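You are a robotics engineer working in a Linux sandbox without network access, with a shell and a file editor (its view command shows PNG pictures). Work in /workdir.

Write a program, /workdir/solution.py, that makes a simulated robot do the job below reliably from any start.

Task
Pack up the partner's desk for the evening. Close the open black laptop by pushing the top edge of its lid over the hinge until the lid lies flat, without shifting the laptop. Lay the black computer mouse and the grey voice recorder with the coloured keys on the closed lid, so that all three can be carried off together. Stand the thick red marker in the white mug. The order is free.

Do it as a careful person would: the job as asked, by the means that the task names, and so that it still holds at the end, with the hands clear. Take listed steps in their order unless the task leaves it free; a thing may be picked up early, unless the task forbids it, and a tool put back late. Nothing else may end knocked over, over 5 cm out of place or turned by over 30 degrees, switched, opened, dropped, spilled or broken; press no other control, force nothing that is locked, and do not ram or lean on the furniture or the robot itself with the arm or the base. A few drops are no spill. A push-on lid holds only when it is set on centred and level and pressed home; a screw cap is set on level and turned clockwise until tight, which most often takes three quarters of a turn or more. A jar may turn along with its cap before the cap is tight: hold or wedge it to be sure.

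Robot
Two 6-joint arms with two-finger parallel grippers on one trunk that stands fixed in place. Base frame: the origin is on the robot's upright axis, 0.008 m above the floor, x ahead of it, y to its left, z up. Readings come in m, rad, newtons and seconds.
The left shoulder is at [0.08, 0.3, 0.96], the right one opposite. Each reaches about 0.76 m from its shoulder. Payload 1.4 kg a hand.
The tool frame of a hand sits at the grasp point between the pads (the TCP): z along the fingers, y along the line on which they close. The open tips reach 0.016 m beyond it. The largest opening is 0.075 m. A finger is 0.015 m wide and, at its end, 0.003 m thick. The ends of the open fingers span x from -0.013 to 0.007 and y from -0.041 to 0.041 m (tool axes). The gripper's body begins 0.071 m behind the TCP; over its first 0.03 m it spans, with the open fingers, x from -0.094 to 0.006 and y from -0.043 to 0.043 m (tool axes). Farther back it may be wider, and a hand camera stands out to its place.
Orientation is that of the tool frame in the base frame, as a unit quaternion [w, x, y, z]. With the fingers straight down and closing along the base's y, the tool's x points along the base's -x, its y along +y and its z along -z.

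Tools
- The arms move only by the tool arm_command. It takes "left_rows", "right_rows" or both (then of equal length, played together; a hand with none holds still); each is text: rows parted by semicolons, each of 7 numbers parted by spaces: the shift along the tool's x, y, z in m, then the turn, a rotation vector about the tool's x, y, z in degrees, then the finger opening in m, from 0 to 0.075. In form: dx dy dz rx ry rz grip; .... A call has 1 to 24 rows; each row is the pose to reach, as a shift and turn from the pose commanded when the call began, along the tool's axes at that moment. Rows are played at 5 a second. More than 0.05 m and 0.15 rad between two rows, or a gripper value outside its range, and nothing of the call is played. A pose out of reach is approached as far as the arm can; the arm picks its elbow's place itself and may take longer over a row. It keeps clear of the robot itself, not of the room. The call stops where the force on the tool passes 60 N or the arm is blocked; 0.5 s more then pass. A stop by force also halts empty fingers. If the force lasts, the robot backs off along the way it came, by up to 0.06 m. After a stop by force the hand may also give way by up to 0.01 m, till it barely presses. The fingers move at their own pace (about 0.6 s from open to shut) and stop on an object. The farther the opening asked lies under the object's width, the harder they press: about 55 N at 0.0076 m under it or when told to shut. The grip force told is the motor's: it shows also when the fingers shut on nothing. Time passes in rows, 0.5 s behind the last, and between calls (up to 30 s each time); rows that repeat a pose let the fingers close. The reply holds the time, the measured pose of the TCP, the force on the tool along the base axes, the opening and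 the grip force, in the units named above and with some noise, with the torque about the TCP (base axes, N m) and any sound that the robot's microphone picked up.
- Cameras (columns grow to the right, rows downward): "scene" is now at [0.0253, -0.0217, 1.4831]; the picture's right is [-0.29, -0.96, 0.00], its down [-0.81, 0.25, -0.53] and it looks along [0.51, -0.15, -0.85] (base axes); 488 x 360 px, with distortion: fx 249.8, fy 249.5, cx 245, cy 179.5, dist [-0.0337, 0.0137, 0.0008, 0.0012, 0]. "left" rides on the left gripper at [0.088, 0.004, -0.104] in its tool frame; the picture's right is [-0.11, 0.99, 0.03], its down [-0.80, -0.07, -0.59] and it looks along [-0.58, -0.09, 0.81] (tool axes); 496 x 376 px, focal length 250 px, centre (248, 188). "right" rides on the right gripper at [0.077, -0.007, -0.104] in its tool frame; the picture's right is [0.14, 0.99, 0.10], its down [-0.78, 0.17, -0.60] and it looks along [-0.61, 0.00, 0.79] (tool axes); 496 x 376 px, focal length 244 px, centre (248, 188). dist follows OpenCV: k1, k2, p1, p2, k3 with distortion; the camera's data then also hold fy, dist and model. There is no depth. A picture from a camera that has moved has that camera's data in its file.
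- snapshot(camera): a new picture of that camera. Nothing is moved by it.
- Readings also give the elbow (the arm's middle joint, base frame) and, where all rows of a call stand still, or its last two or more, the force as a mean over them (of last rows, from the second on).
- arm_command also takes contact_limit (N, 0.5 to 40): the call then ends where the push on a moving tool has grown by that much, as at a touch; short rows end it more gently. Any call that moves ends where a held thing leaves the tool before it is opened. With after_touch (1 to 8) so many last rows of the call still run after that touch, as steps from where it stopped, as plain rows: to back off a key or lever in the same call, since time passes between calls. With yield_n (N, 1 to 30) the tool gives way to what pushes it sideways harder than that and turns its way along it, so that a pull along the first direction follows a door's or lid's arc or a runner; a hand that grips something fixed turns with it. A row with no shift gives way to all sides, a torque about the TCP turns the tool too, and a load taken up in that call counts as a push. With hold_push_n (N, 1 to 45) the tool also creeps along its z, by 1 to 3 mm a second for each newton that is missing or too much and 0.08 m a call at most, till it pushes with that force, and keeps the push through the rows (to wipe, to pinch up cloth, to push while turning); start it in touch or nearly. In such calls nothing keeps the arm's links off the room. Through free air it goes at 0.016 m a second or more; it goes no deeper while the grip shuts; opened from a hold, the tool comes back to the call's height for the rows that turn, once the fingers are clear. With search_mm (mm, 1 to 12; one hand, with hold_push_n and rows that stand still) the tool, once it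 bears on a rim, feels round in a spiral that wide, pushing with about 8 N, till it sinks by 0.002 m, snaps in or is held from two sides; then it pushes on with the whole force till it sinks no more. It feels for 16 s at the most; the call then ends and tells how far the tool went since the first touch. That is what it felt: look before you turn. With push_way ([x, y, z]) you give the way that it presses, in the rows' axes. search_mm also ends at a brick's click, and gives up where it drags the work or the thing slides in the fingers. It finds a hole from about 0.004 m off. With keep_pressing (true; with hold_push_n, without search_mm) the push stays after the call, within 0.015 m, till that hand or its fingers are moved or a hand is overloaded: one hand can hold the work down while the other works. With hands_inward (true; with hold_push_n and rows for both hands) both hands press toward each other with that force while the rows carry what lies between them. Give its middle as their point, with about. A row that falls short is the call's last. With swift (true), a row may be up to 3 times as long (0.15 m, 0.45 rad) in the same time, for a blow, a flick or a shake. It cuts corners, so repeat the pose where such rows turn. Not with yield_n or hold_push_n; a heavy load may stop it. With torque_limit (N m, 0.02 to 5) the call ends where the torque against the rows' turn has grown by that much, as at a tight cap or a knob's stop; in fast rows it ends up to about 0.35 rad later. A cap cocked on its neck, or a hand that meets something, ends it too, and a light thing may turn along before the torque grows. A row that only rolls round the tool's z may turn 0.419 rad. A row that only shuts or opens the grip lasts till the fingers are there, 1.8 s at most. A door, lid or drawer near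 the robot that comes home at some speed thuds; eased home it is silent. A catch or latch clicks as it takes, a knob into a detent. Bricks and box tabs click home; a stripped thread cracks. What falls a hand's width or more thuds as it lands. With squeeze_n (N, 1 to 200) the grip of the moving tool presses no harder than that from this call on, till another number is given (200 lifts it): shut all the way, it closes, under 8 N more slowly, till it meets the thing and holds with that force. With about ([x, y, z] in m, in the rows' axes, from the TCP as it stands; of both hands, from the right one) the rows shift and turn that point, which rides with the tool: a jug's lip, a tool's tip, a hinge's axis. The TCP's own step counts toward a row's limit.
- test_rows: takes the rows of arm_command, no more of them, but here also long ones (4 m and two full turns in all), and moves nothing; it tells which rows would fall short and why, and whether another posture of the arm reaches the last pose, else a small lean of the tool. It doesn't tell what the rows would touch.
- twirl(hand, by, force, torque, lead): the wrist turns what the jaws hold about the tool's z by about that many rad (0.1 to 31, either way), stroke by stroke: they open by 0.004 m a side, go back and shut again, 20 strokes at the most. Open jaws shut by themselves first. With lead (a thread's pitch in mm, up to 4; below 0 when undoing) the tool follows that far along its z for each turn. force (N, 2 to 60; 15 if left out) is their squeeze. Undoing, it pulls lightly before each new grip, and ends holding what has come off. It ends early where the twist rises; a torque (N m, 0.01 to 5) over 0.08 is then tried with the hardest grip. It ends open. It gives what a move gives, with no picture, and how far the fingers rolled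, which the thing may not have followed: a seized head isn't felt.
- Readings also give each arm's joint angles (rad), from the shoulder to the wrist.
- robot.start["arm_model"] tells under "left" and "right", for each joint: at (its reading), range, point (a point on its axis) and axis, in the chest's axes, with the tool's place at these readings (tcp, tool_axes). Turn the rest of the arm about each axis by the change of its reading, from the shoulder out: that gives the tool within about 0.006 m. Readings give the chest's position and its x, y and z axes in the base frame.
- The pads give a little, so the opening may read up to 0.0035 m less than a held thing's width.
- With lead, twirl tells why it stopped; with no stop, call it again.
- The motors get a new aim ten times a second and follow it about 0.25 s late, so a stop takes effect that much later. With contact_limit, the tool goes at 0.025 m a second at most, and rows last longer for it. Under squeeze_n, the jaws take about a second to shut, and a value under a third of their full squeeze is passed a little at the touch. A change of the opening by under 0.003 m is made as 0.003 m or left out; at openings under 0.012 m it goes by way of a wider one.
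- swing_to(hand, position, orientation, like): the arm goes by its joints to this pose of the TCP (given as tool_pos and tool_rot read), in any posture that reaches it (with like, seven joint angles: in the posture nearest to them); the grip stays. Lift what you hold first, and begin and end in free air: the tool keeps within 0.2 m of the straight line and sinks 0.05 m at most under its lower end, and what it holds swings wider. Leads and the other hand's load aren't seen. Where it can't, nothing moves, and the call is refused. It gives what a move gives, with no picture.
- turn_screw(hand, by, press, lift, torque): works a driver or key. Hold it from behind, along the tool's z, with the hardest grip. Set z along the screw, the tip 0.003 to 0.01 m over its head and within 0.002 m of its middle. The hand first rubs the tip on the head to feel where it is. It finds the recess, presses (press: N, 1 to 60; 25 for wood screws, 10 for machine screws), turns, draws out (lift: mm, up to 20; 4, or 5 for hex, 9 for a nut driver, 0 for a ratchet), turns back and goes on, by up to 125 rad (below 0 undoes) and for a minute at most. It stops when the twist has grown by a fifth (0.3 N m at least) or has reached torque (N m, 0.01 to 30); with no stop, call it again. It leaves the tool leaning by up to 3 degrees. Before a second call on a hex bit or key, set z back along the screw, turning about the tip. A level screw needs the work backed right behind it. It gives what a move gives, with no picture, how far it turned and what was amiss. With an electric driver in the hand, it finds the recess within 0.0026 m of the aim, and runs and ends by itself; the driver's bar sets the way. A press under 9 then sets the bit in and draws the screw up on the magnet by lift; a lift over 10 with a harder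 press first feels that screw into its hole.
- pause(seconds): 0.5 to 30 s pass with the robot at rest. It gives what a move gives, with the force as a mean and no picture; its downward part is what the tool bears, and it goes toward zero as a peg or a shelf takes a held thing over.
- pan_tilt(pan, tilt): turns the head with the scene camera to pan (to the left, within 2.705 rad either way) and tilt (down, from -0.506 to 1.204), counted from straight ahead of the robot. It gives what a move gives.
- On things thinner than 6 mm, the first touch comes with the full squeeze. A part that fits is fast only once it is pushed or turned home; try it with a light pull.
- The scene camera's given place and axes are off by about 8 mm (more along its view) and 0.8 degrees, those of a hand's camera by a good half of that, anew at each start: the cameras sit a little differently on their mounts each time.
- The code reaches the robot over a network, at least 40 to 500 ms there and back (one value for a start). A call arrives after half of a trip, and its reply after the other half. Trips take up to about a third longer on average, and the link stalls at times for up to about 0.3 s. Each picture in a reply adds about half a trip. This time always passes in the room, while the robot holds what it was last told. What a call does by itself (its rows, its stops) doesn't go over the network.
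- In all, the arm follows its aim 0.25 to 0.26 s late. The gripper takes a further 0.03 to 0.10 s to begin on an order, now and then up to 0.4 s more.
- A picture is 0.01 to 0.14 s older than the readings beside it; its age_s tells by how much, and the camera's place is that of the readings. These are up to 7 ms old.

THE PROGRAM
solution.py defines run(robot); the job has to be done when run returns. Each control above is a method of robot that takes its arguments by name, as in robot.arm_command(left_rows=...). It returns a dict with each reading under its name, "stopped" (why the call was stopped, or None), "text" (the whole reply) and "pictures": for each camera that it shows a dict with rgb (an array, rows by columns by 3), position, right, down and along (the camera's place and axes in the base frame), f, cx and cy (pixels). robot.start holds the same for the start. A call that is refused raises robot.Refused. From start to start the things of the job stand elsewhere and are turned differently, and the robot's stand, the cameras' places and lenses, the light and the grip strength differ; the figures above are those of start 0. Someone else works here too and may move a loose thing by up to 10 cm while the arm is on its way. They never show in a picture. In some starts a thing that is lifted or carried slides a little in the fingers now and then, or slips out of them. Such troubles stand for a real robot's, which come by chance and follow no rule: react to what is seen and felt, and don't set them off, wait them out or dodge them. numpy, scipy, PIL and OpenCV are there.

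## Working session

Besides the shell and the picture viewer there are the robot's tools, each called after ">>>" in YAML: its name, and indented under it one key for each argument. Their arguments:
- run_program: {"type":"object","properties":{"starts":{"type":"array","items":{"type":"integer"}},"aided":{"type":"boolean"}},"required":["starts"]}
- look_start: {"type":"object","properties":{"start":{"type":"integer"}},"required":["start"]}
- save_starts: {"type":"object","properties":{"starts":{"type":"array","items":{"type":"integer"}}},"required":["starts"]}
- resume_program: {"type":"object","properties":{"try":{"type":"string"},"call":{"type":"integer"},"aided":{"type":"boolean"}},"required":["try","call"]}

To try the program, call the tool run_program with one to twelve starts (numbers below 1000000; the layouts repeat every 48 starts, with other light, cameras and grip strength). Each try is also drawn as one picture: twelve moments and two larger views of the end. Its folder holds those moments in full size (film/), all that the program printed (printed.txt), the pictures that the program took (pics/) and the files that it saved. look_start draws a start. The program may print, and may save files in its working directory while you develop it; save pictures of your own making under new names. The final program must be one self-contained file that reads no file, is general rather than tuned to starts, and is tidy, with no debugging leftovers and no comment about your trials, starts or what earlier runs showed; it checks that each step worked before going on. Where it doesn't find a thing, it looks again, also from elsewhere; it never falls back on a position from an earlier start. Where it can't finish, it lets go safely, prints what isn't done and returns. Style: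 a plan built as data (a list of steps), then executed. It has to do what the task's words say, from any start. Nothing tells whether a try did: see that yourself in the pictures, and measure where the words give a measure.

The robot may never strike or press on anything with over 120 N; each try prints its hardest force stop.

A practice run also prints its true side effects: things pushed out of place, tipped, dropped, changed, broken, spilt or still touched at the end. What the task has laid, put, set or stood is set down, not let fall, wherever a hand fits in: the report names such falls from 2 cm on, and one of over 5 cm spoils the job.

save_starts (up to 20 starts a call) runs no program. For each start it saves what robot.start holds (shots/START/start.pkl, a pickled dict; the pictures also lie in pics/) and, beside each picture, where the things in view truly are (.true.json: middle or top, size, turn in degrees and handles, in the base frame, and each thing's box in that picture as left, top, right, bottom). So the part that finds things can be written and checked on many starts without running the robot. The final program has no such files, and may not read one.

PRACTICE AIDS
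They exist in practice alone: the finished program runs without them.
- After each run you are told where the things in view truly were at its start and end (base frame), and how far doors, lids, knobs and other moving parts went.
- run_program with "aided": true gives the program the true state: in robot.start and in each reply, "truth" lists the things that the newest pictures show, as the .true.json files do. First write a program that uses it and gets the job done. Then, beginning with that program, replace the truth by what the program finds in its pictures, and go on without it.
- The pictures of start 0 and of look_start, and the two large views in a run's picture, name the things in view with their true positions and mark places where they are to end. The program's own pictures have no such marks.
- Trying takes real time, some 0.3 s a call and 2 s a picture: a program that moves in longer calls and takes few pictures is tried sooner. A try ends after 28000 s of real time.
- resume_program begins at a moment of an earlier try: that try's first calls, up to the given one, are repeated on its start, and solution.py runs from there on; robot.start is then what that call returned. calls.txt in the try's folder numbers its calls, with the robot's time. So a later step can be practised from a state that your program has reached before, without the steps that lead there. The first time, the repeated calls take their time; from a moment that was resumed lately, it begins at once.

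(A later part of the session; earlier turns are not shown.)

View /workdir/runs/060_start43852/film.png

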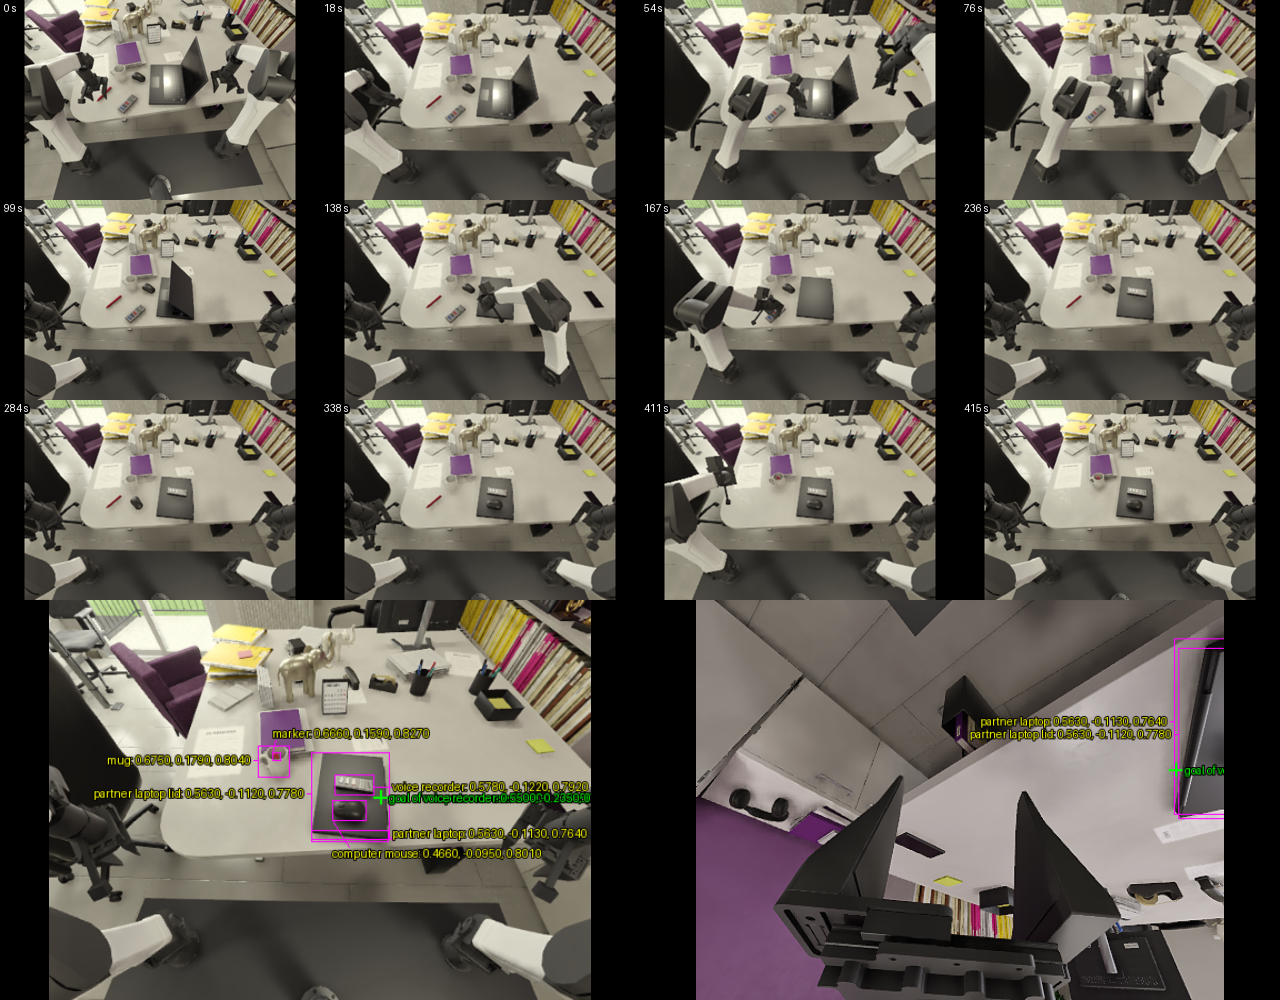

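```bash
cd /workdir; cat dev/parts/60_steps.py
```

```text
# ---------------------------------------------------------------- the steps


class Job:
    """The acts that the steps are made of, and the checks of their outcome."""

    def __init__(self, robot):
        self.arms = [Arm(robot, "left"), Arm(robot, "right")]
        self.arms[0].other, self.arms[1].other = self.arms[::-1]
        self.world = World()
        self.eyes = Eyes(robot, self.world)
        self.troubles = (Setback, robot.Refused, ValueError)
        self.desk_heights, self.before_pushes = [], []
        self.presses, self.searches = 0, 0
        self.firm_push = 12.0
        self.held, self.missed = None, None
        self.by_top = True

    def attempt(self, act, *args):
        """Carries out an act and tells whether it went without trouble."""
        try:
            act(*args)
        except self.troubles as trouble:
            print("Setback:", trouble)
            return False
        return True

    def carry_out(self, step):
        for _ in range(step.tries):
            if step.check(self, *step.args) or step.needs and not step.needs(self):
                return
            DEBUG('STEP', step.words)
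            self.attempt(step.act, self, *step.args)
            self.attempt(self.let_go)
            self.attempt(self.look_round)

    def move(self, arm, posture):
        if self.held and self.held[0].arm is arm:
            grasp, thing = self.held
            arm.follow(route(self.world, arm, posture, grasp.load(thing), [thing.name]), pace=0.025)
        else:
            arm.follow(route(self.world, arm, posture))

    def travel(self, arm, pos, rot):
        self.move(arm, arm.within_reach(pos, rot))

    def park(self, arm):
        if np.abs(arm.aim - arm.rest).max() > 0.1 and not self.attempt(self.move, arm, arm.rest):
            arm.relax()
            arm.glide(0.02 * UP + way_out(self.world, arm))
            arm.glide(0.12 * UP)
            self.move(arm, arm.rest)

    def look_round(self):
        for arm in sorted(self.arms, key=lambda arm: -arm.pos[2]):
            self.attempt(self.park, arm)
        self.eyes.survey()

    def take_over(self):
        for arm in self.arms:
            arm.anchor()

    def sees_laptop(self):
        return "laptop" not in self.world.unseen

    def touch_desk(self, arm):
        """Feels the desk's height, and shows the fingertips to the cameras to learn how these sit on their mounts."""
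        touch = plan_touch(self.world, arm, self.eyes.head)
        if not touch:
            return
        pos, rot = touch
        arm.grip = 0.0
        self.travel(arm, pos + 0.06 * UP, rot)
        arm.settle(pos + 0.035 * UP, rot, 0.004)
        self.eyes.calibrate(arm.side, arm)
        if arm.sink(pos) > -0.035:
            self.desk_heights.append(carry(finger_points(0.0), arm.pos, arm.rot)[:, 2].min())
            DEBUG('desk', self.desk_heights[-1], TRUTH.get('mug', {}).get('foot_top_z'))
        self.eyes.calibrate("scene", arm)
        arm.glide(0.06 * UP)
        self.park(arm)

    def feel_desk(self):
        for arm in self.arms:
            self.attempt(self.touch_desk, arm)
        self.world.desk = np.mean(self.desk_heights) if self.desk_heights else self.world.desk - 0.01

    def knows_desk(self):
        return bool(self.desk_heights)

    def hold_base(self, hold, push):
        """Presses the base down, and back against the level push on the lid."""
        down = min(8 + 1.5 * push, hold.force)
        hold.arm.bear(hold.posture, -down * UP - min(0.6 * push, hold.grip * down) * heading(self.world.laptop.yaw))
        if np.linalg.norm((hold.arm.pos - hold.arm.kin.pose(hold.posture)[0])[:2]) > 0.03:
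            raise Setback("the hand on the laptop's base has slid")
        DEBUG('   held', np.round((hold.arm.pos - hold.arm.kin.pose(hold.posture)[0]) * 1000), np.round(hold.arm.push, 1))

    def leave_base(self, hold):
        arm = hold.arm
        arm.relax()
        arm.glide(0.03 * UP)
        arm.glide(way_out(self.world, arm))
        self.move(arm, arm.rest)

    def push_lid(self, push):
        """Takes the edge along its arc with just the force that it needs, to the arc's end or until it stands."""
        arm, hold, laptop = push.arm, push.hold, self.world.laptop
        track, rots = arm.kin.pose(push.path)
        free = unit(arm.kin.pose(push.behind)[0] - track[0])
        arm.bear(push.path[0], -3 * free, pace=0.012)
        miss = np.clip(dot(arm.pos - track[0], free), -0.02, 0.035) * free[2]
        track += np.outer(np.clip(1 + (push.arc - laptop.angle) / 1.3, 0, 1), miss * UP)
        track -= np.outer(looseness(push.arc, hold), 0.018 * UP)
        DEBUG('miss', miss)
        at, lead, need, met, stalls = 0, 0, 0.0, 0.0, 0
        for _ in range(70):
            goal, home = min(at + lead, len(track) - 1), push.arc[at] < 12 * DEG
            axes = laptop.lid_axes(push.arc[goal])
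            astray = (arm.pos - track[at]) @ axes * [1, 1, 0]
            lean = push.leans[goal] * np.interp(astray[0], [-0.022, -0.012], [0, 1])
            inward = np.maximum((need + 2.5) * np.tan([0.9 * lean, lean]), 25 * (lean - 38 * DEG))
            if np.linalg.norm(astray) > 0.055:
                raise Setback("the fingers slipped off the lid")
            back_on_track = axes.T @ arm.stiffness @ axes @ (np.clip(astray, -0.006, 0.006) - astray)
            force = axes @ (np.clip(back_on_track, -6, 6) * [1, 1, 0] - [inward[0], 0.0, need + 2.5])
            ahead = dot(force, heading(laptop.yaw))
            if hold and abs(ahead - met) > 3:
                met = ahead
                self.hold_base(hold, met)
            before = arm.pos
            arm.bear(arm.within_reach(before + track[goal] - track[at], rots[goal]), force,
                     (inward[0] - inward[1]) * axes[:, 0], pace=0.006 if home else 0.02)
            stalls = stalls + 1 if dot(before - arm.pos, axes[:, 2]) < 0.0025 else 0
            given = -dot(arm.push, axes[:, 2])
            need = max(given, need + 2.0 if stalls else 0.0)
            if not stalls:
                self.firm_push = max(self.firm_push, given + 3)
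            if not home and need > max(given + 6, 16):
                way = unit(force - (inward[1] - inward[0]) * axes[:, 0])
                if dot(self.push_harder(arm, way, 8), -axes[:, 2]) < 0.005:
                    raise Setback("the lid does not give")
                need, stalls = 12.0, 0
            reached = np.linalg.norm(track - arm.pos, axis=1).argmin()
            at, lead = reached, int(np.clip(reached - at - 1, 1, 4))
            laptop.angle = push.arc[at]
            DEBUG('   lid', round(push.arc[at] / DEG), np.round(astray[:2] * 1000), np.round(arm.push @ axes), stalls, TRUTH.get('partner laptop lid', {}).get('now'))
            if home and stalls >= 3 and need > min(self.firm_push + 8 * self.presses, 32):
                self.presses += 1
                if need > given + 4:
                    self.push_harder(arm, -UP, 1 + int((need - given) / 4))
                return
            if hold and at >= len(track) - 3 or need > 38:
                return

    @staticmethod
    def push_harder(arm, way, rounds):
        """Pushes a stiff lid under the robot's force control, harder in each round; gives the tool's shift."""
        start = arm.pos
        try:
            for force in np.minimum(dot(arm.push, way) + 4 * np.arange(1, rounds + 1), 44.0):
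                arm.press(force * way)
                DEBUG('   harder', round(force), np.round((arm.pos - start) * 1000), arm.reply[arm.side + '_force'], TRUTH.get('partner laptop lid', {}).get('now'))
                if np.linalg.norm(arm.pos - start) > 0.05:
                    break
        finally:
            arm.anchor()
        return arm.pos - start

    def leave_lid(self, push):
        arm, hold = push.arm, push.hold
        arm.relax()
        if push.opening:
            arm.glide(-0.03 * arm.rot[:, 2])
            arm.set_grip(OPEN)
        arm.glide(0.03 * unit(UP + self.world.laptop.lid_axes(self.world.laptop.angle)[:, 2]))
        arm.glide(0.04 * UP)
        self.move(arm, arm.rest)
        if hold:
            self.leave_base(hold)

    def shut_lid(self):
        """Pushes the lid on; with the base held while there is room for that, and more warily after a poor push."""
        self.before_pushes.append(replace(self.world.laptop))
        poor_pushes = np.sum(np.diff([laptop.angle for laptop in self.before_pushes]) > -15 * DEG)
        push = plan_shutting(self.world, self.arms, min(poor_pushes, 2))
        arm, hold = push.arm, push.hold
        DEBUG('plan', arm.side, push.opening, push.cost, hold and np.round([hold.force, hold.until / DEG, hold.grip], 2))
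        arm.set_grip(push.opening)
        self.move(arm, push.above)
        try:
            if hold:
                pos, rot = hold.arm.kin.pose(hold.posture)
                hold.arm.grip = 0.0
                self.travel(hold.arm, pos + 0.03 * UP, rot)
                hold.arm.settle(pos + 0.025 * UP, rot, 0.004)
                hold.arm.glide(-0.025 * UP)
                self.hold_base(hold, 0.0)
            arm.follow([push.behind], pace=0.02)
            self.push_lid(push)
        finally:
            self.leave_lid(push)

    def is_shut(self):
        return self.sees_laptop() and self.world.laptop.angle < min(self.presses, 4) * 2 * DEG

    def is_unshifted(self):
        return all(np.linalg.norm(self.world.laptop.foot - laptop.foot) < 0.025 for laptop in self.before_pushes)

    def find(self, name):
        """A thing as it was seen just now; if the head missed it, the hands' cameras look for it from elsewhere."""
        things = self.world.things
        near = [things[name]] if name in things else list(things.values()) or [self.world.laptop]
        for arm in self.arms:
            if name in self.world.unseen:
                spiral = 0.06 * np.sqrt(self.searches) * heading(2.4 * self.searches)
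                self.searches += 1
                arm.grip = 0.0
                self.move(arm, plan_lookout(self.world, arm, np.mean([thing.foot for thing in near], axis=0) + spiral))
                self.eyes.search(arm, name)
                self.park(arm)
        if name in self.world.unseen:
            raise Setback(f"the {name} is not to be seen")
        self.searches = 0
        return self.world.things[name]

    def line_up(self, grasp, thing):
        """Brings the open hand down before a thing, looking at each stage; gives the thing as last seen.

        A thing that was missed before and yet has stayed where it was may look fainter, and farther off at first.
        """
        arm, expected, seen = grasp.arm, thing, thing
        stages, least = [(0.05, 0.04), (0.025, 0.018), (0.012, 0.018)], 0.14
        if self.world.vain_directions(thing):
            stages, least = [(0.05, 0.08)] + stages, 0.08
        arm.set_grip(OPENINGS[thing.name])
        for height, leeway in stages:
            lift = height + (0.015 if grasp.on_top else thing.size[2])
            pos, rot = grasp.on(seen)
            pos = pos + vantage(self.world, grasp, thing, lift)
            if seen is thing:
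                self.travel(arm, pos, rot)
            arm.settle(pos, rot, 0.003)
            before, seen = seen, self.eyes.inspect(arm, expected, least)
            miss = np.linalg.norm(seen.foot - before.foot)
            if miss > leeway:
                raise Setback(f"the {thing.name} is no longer where it was seen")
            if miss > 0.035:
                expected = replace(thing, foot=np.r_[seen.foot[:2], thing.foot[2]])
        return seen

    def choose_grasp(self, thing, planner):
        """The planner's grasp; or a drag, of each kind in turn, for a thing that is out of grasp or was just missed."""
        drags = [partial(plan_drag, on_top=on_top) for on_top in (self.by_top, not self.by_top)]
        if thing.name == self.missed:
            plans = drags + [planner]
        else:
            plans = [planner] if is_handy(self.world, self.arms, thing) else [planner] + drags
        for plan in plans:
            grasp = plan(self.world, self.arms, thing)
            if grasp:
                self.by_top = not grasp.on_top
                DEBUG('grasp', grasp.arm.side, 'tilt %.0f lean %.0f' % (np.degrees(np.arctan2(grasp.rot[0, 2], -grasp.rot[2, 2])), np.degrees(np.arcsin(grasp.rot[1, 2]))), grasp.foot)
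                return grasp
        raise Setback(f"the {thing.name} or a free place for it is out of reach")

    @staticmethod
    def drag(grasp, thing):
        arm, shift = grasp.arm, grasp.foot - thing.foot
        arm.glide(np.linalg.solve(arm.stiffness, -3.0 * UP) if grasp.on_top else 0.012 * UP)
        arm.set_grip(0.0)
        arm.glide(shift + 0.018 * unit(shift), pace=0.008)
        if not grasp.on_top:
            arm.sink(arm.pos)
            arm.set_grip(OPEN)
        arm.rise(hover_height(thing))

    def take(self, thing, planner):
        """Lifts a thing and gives the grasp; gives None if the thing was only drawn nearer."""
        name, grasp = thing.name, self.choose_grasp(thing, planner)
        try:
            seen = self.line_up(grasp, thing)
        except self.troubles:
            self.world.vain_approaches.append((thing.foot, grasp.on(thing)[1][:, 2]))
            raise
        arm, (pos, rot) = grasp.arm, grasp.on(seen)
        if grasp.on_top:
            arm.set_grip(0.0)
        arm.settle(pos + (0.018 if grasp.on_top else thing.size[2] + 0.004) * UP, rot, 0.0015, 3)
        self.missed = None if grasp.drags else name
        height = arm.sink(pos)
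        DEBUG('down', height)
        if height > 0.017 or grasp.on_top and height < -0.6 * thing.size[2]:
            raise Setback(f"the fingers did not come down on the {name} as meant")
        if grasp.drags:
            self.drag(grasp, thing)
            return None
        arm.glide(0.008 * UP)
        self.held = grasp, replace(seen, foot=seen.foot + height * UP)
        arm.set_grip(0.0)
        DEBUG('grip', arm.width, np.round((arm.pos - pos) * 1000, 1))
        if not self.grips(arm, name):
            self.release(OPENINGS[name])
            arm.rise(hover_height(thing))
            raise Setback(f"the fingers did not close on the sides of the {name}")
        self.missed = None
        arm.rise(0.03)
        return grasp

    @staticmethod
    def grips(arm, name):
        return abs(arm.width - SIZES[name][1]) < 0.009

    def check_hold(self):
        grasp, thing = self.held
        if not self.grips(grasp.arm, thing.name):
            raise Setback(f"the {thing.name} has slipped from the fingers")

    def release(self, opening):
        grasp, _ = self.held
        self.held = None
        self.attempt(grasp.arm.set_grip, opening)

    def set_down(self, pos, rot):
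        grasp, thing = self.held
        arm = grasp.arm
        self.travel(arm, pos + (0.028 + DROOP) * UP, rot)
        arm.settle(pos + 0.022 * UP, rot, 0.006, 1)
        self.check_hold()
        arm.sink(pos, 0.01)
        DEBUG('set down', (arm.pos - pos)[2], arm.width)
        arm.glide(0.005 * UP)
        self.release(OPENINGS[thing.name])
        arm.rise(hover_height(thing))

    def let_go(self):
        """Puts a thing that is still held back where it was taken from, or else on whatever lies below."""
        if self.held and self.grips(self.held[0].arm, self.held[1].name):
            self.attempt(self.set_down, *self.held[0].on(self.held[1]))
        if self.held:
            grasp, thing = self.held
            if self.grips(grasp.arm, thing.name):
                self.attempt(grasp.arm.sink, np.r_[grasp.arm.pos[:2], grasp.on(thing)[0][2]])
            self.release(OPENINGS[thing.name])
            grasp.arm.rise(hover_height(thing))

    def lay_on_lid(self, name):
        """Moves a thing toward the lid; part of the error that the hand found at the thing also holds there."""
        thing = self.find(name)
        grasp = None if self.is_on_lid(name) else self.take(thing, plan_transfer)
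        if grasp:
            self.set_down(*grasp.tool(grasp.foot + 0.6 * (self.held[1].foot - thing.foot), frame(grasp.yaw)))
            self.world.things[name] = replace(thing, foot=grasp.foot, yaw=grasp.yaw - grasp.end * np.pi, presumed=True)

    def is_on_lid(self, name):
        thing = self.world.things.get(name)
        if not thing or thing.presumed or not self.sees_laptop():
            return False
        return self.world.is_raised(thing) and self.world.laptop.margin(thing.outline()).min() > -0.012

    def aim_marker(self, grasp, marker):
        """Brings the marker near the mug and looks at both; gives the tool's pose for standing it in there."""
        arm, world, radius = grasp.arm, self.world, 0.058
        for _ in range(4):
            mug = world.things["mug"]
            feet, axes, _ = standing_poses(mug, marker)
            costs = standing_costs(world, arm, marker, grasp.pos[None], grasp.rot[None])
            if not np.isfinite(costs).any():
                raise Setback("the mug is out of reach with the marker held this way")
            pos, rot = grasp.tool(feet[costs.argmin()], axes[costs.argmin()])
            near = pos + OVER_MUG + standoff(world, arm, pos + OVER_MUG, rot, self.eyes.head, radius)
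            self.travel(arm, near + 0.015 * UP, rot)
            arm.settle(near, rot, 0.004)
            self.check_hold()
            view = self.eyes.look("scene")
            seen = find_mug(view, world)
            if not seen:
                radius += 0.04
                continue
            world.things["mug"] = seen
            if np.linalg.norm(seen.foot - mug.foot) < 0.015:
                rod = (marker.size * [[0.0, 0.0, 0.5], [-0.47, 0.0, 0.5]] - grasp.pos) @ grasp.rot
                root, tip = carry(rod, arm.pos, arm.rot)
                plain = in_sight(*arm.spheres(arm.angles, arm.width), self.eyes.head, tip) > 0.01
                seen_tip = find_tip(view, "red", root, tip, 0.042) if plain else None
                DEBUG('mug', REPORT(World(things={'mug': seen}, unseen=set())), np.round((near - pos - OVER_MUG) * 1000), 'tip', plain, None if seen_tip is None else np.round((seen_tip - tip) * 1000))
                return pos + seen.foot - mug.foot + (0.0 if seen_tip is None else 0.8 * (tip - seen_tip)), rot
        raise Setback("the mug is no longer where it was seen")

    def stand_marker(self):
        self.find("mug")
        marker = self.find("marker")
        grasp = None if self.is_in_mug() else self.take(marker, plan_marker_grasp)
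        if not grasp:
            return
        arm = grasp.arm
        for _ in range(3):
            pos, rot = self.aim_marker(*self.held)
            arm.glide(pos + OVER_MUG - arm.pos)
            arm.settle(pos + OVER_MUG, rot, 0.003)
            height = arm.sink(pos, 0.03)
            DEBUG('in mug', height, arm.width)
            if height < 0.035:
                self.release(0.035)
                self.world.things["marker"] = replace(upright_marker(self.world.things["mug"]), presumed=True)
                arm.glide(0.06 * unit(UP - rot[:, 2]))
                return
            arm.glide(pos + OVER_MUG + 0.02 * UP - arm.kin.pose(arm.aim)[0])
        raise Setback("the marker did not go into the mug")

    def is_in_mug(self):
        marker = self.world.things.get("marker")
        return bool(marker) and not marker.presumed and marker.size[2] > marker.size[0]


@dataclass
class Step:
    """An act that is tried until its check holds, provided that what it needs is given."""

    words: str
    act: Callable
    check: Callable
    args: tuple = ()
    needs: Callable = None
    tries: int = 5


PLAN = [
    Step("find the laptop", Job.take_over, Job.sees_laptop, tries=2),
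    Step("feel the desk's height", Job.feel_desk, Job.knows_desk, needs=Job.sees_laptop, tries=2),
    Step("shut the laptop", Job.shut_lid, Job.is_shut, needs=Job.sees_laptop, tries=8),
    Step("lay the voice recorder on the lid", Job.lay_on_lid, Job.is_on_lid, ("recorder",), needs=Job.is_shut),
    Step("lay the mouse on the lid", Job.lay_on_lid, Job.is_on_lid, ("mouse",), needs=Job.is_shut),
    Step("stand the marker in the mug", Job.stand_marker, Job.is_in_mug, needs=Job.sees_laptop),
]


def run(robot):
    """Goes through the plan, then once more for whatever was left or has come undone."""
    job = Job(robot)
    for step in PLAN + PLAN:
        job.carry_out(step)
    undone = [step.words for step in PLAN if not step.check(job, *step.args)]
    if not job.is_unshifted():
        undone.append("keep the laptop from shifting")
    print("Not done: " + "; ".join(undone) if undone else "The desk is packed up.")
```

```bash
cd /workdir; ls runs/060_start43852/pics | grep png | tail -30; tail -75 runs/060_start43852/calls.txt | tr '\n' ';'
```

```text
000_scene.png
008_scene.png
013_left.png
021_scene.png
026_scene.png
090_scene.png
151_scene.png
156_left.png
158_left.png
160_left.png
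178_scene.png
184_right.png
186_right.png
188_right.png
215_scene.png
222_left.png
224_left.png
226_left.png
243_scene.png
247_left.png
249_left.png
251_left.png
280_scene.png
284_left.png
286_left.png
288_left.png
306_scene.png
317_scene.png
320_scene.png
339_scene.png
229 305.8 s arm_command;230 306.7 s arm_command;231 308.2 s arm_command;232 309.4 s arm_command;233 313.6 s arm_command;234 317.7 s arm_command;235 318.8 s arm_command;236 319.6 s arm_command;237 320.5 s arm_command;238 321.5 s arm_command;239 322.4 s arm_command;240 323.2 s arm_command;241 324.1 s arm_command;242 325.6 s arm_command;243 327.3 s arm_command;244 332.6 s arm_command;245 337.7 s arm_command;246 337.9 s snapshot;247 341.0 s arm_command;248 346.3 s arm_command;249 347.1 s arm_command;250 347.3 s snapshot;251 348.7 s arm_command;252 348.8 s snapshot;253 350.1 s arm_command;254 350.2 s snapshot;255 351.4 s arm_command;256 352.2 s arm_command;257 353.3 s arm_command;258 354.2 s arm_command;259 355.1 s arm_command;260 355.9 s arm_command;261 356.8 s arm_command;262 357.7 s arm_command;263 358.6 s arm_command;264 359.4 s arm_command;265 361.1 s arm_command;266 362.4 s arm_command;267 366.5 s arm_command;268 370.4 s arm_command;269 371.4 s arm_command;270 372.5 s arm_command;271 372.7 s snapshot;272 375.0 s arm_command;273 375.9 s arm_command;274 376.8 s arm_command;275 377.6 s arm_command;276 378.5 s arm_command;277 379.4 s arm_command;278 380.8 s arm_command;279 383.0 s arm_command;280 384.1 s arm_command;281 384.9 s arm_command;282 385.1 s snapshot;283 388.5 s arm_command;284 389.6 s arm_command;285 389.8 s snapshot;286 391.8 s arm_command;287 392.9 s arm_command;288 393.8 s arm_command;289 394.6 s arm_command;290 395.5 s arm_command;291 396.4 s arm_command;292 397.2 s arm_command;293 398.2 s arm_command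;294 399.1 s arm_command;295 400.0 s arm_command;296 400.9 s arm_command;297 401.8 s arm_command;298 402.6 s arm_command;299 405.0 s arm_command;300 406.4 s arm_command;301 410.7 s arm_command;302 414.8 s arm_command;303 415.0 s snapshot;
```

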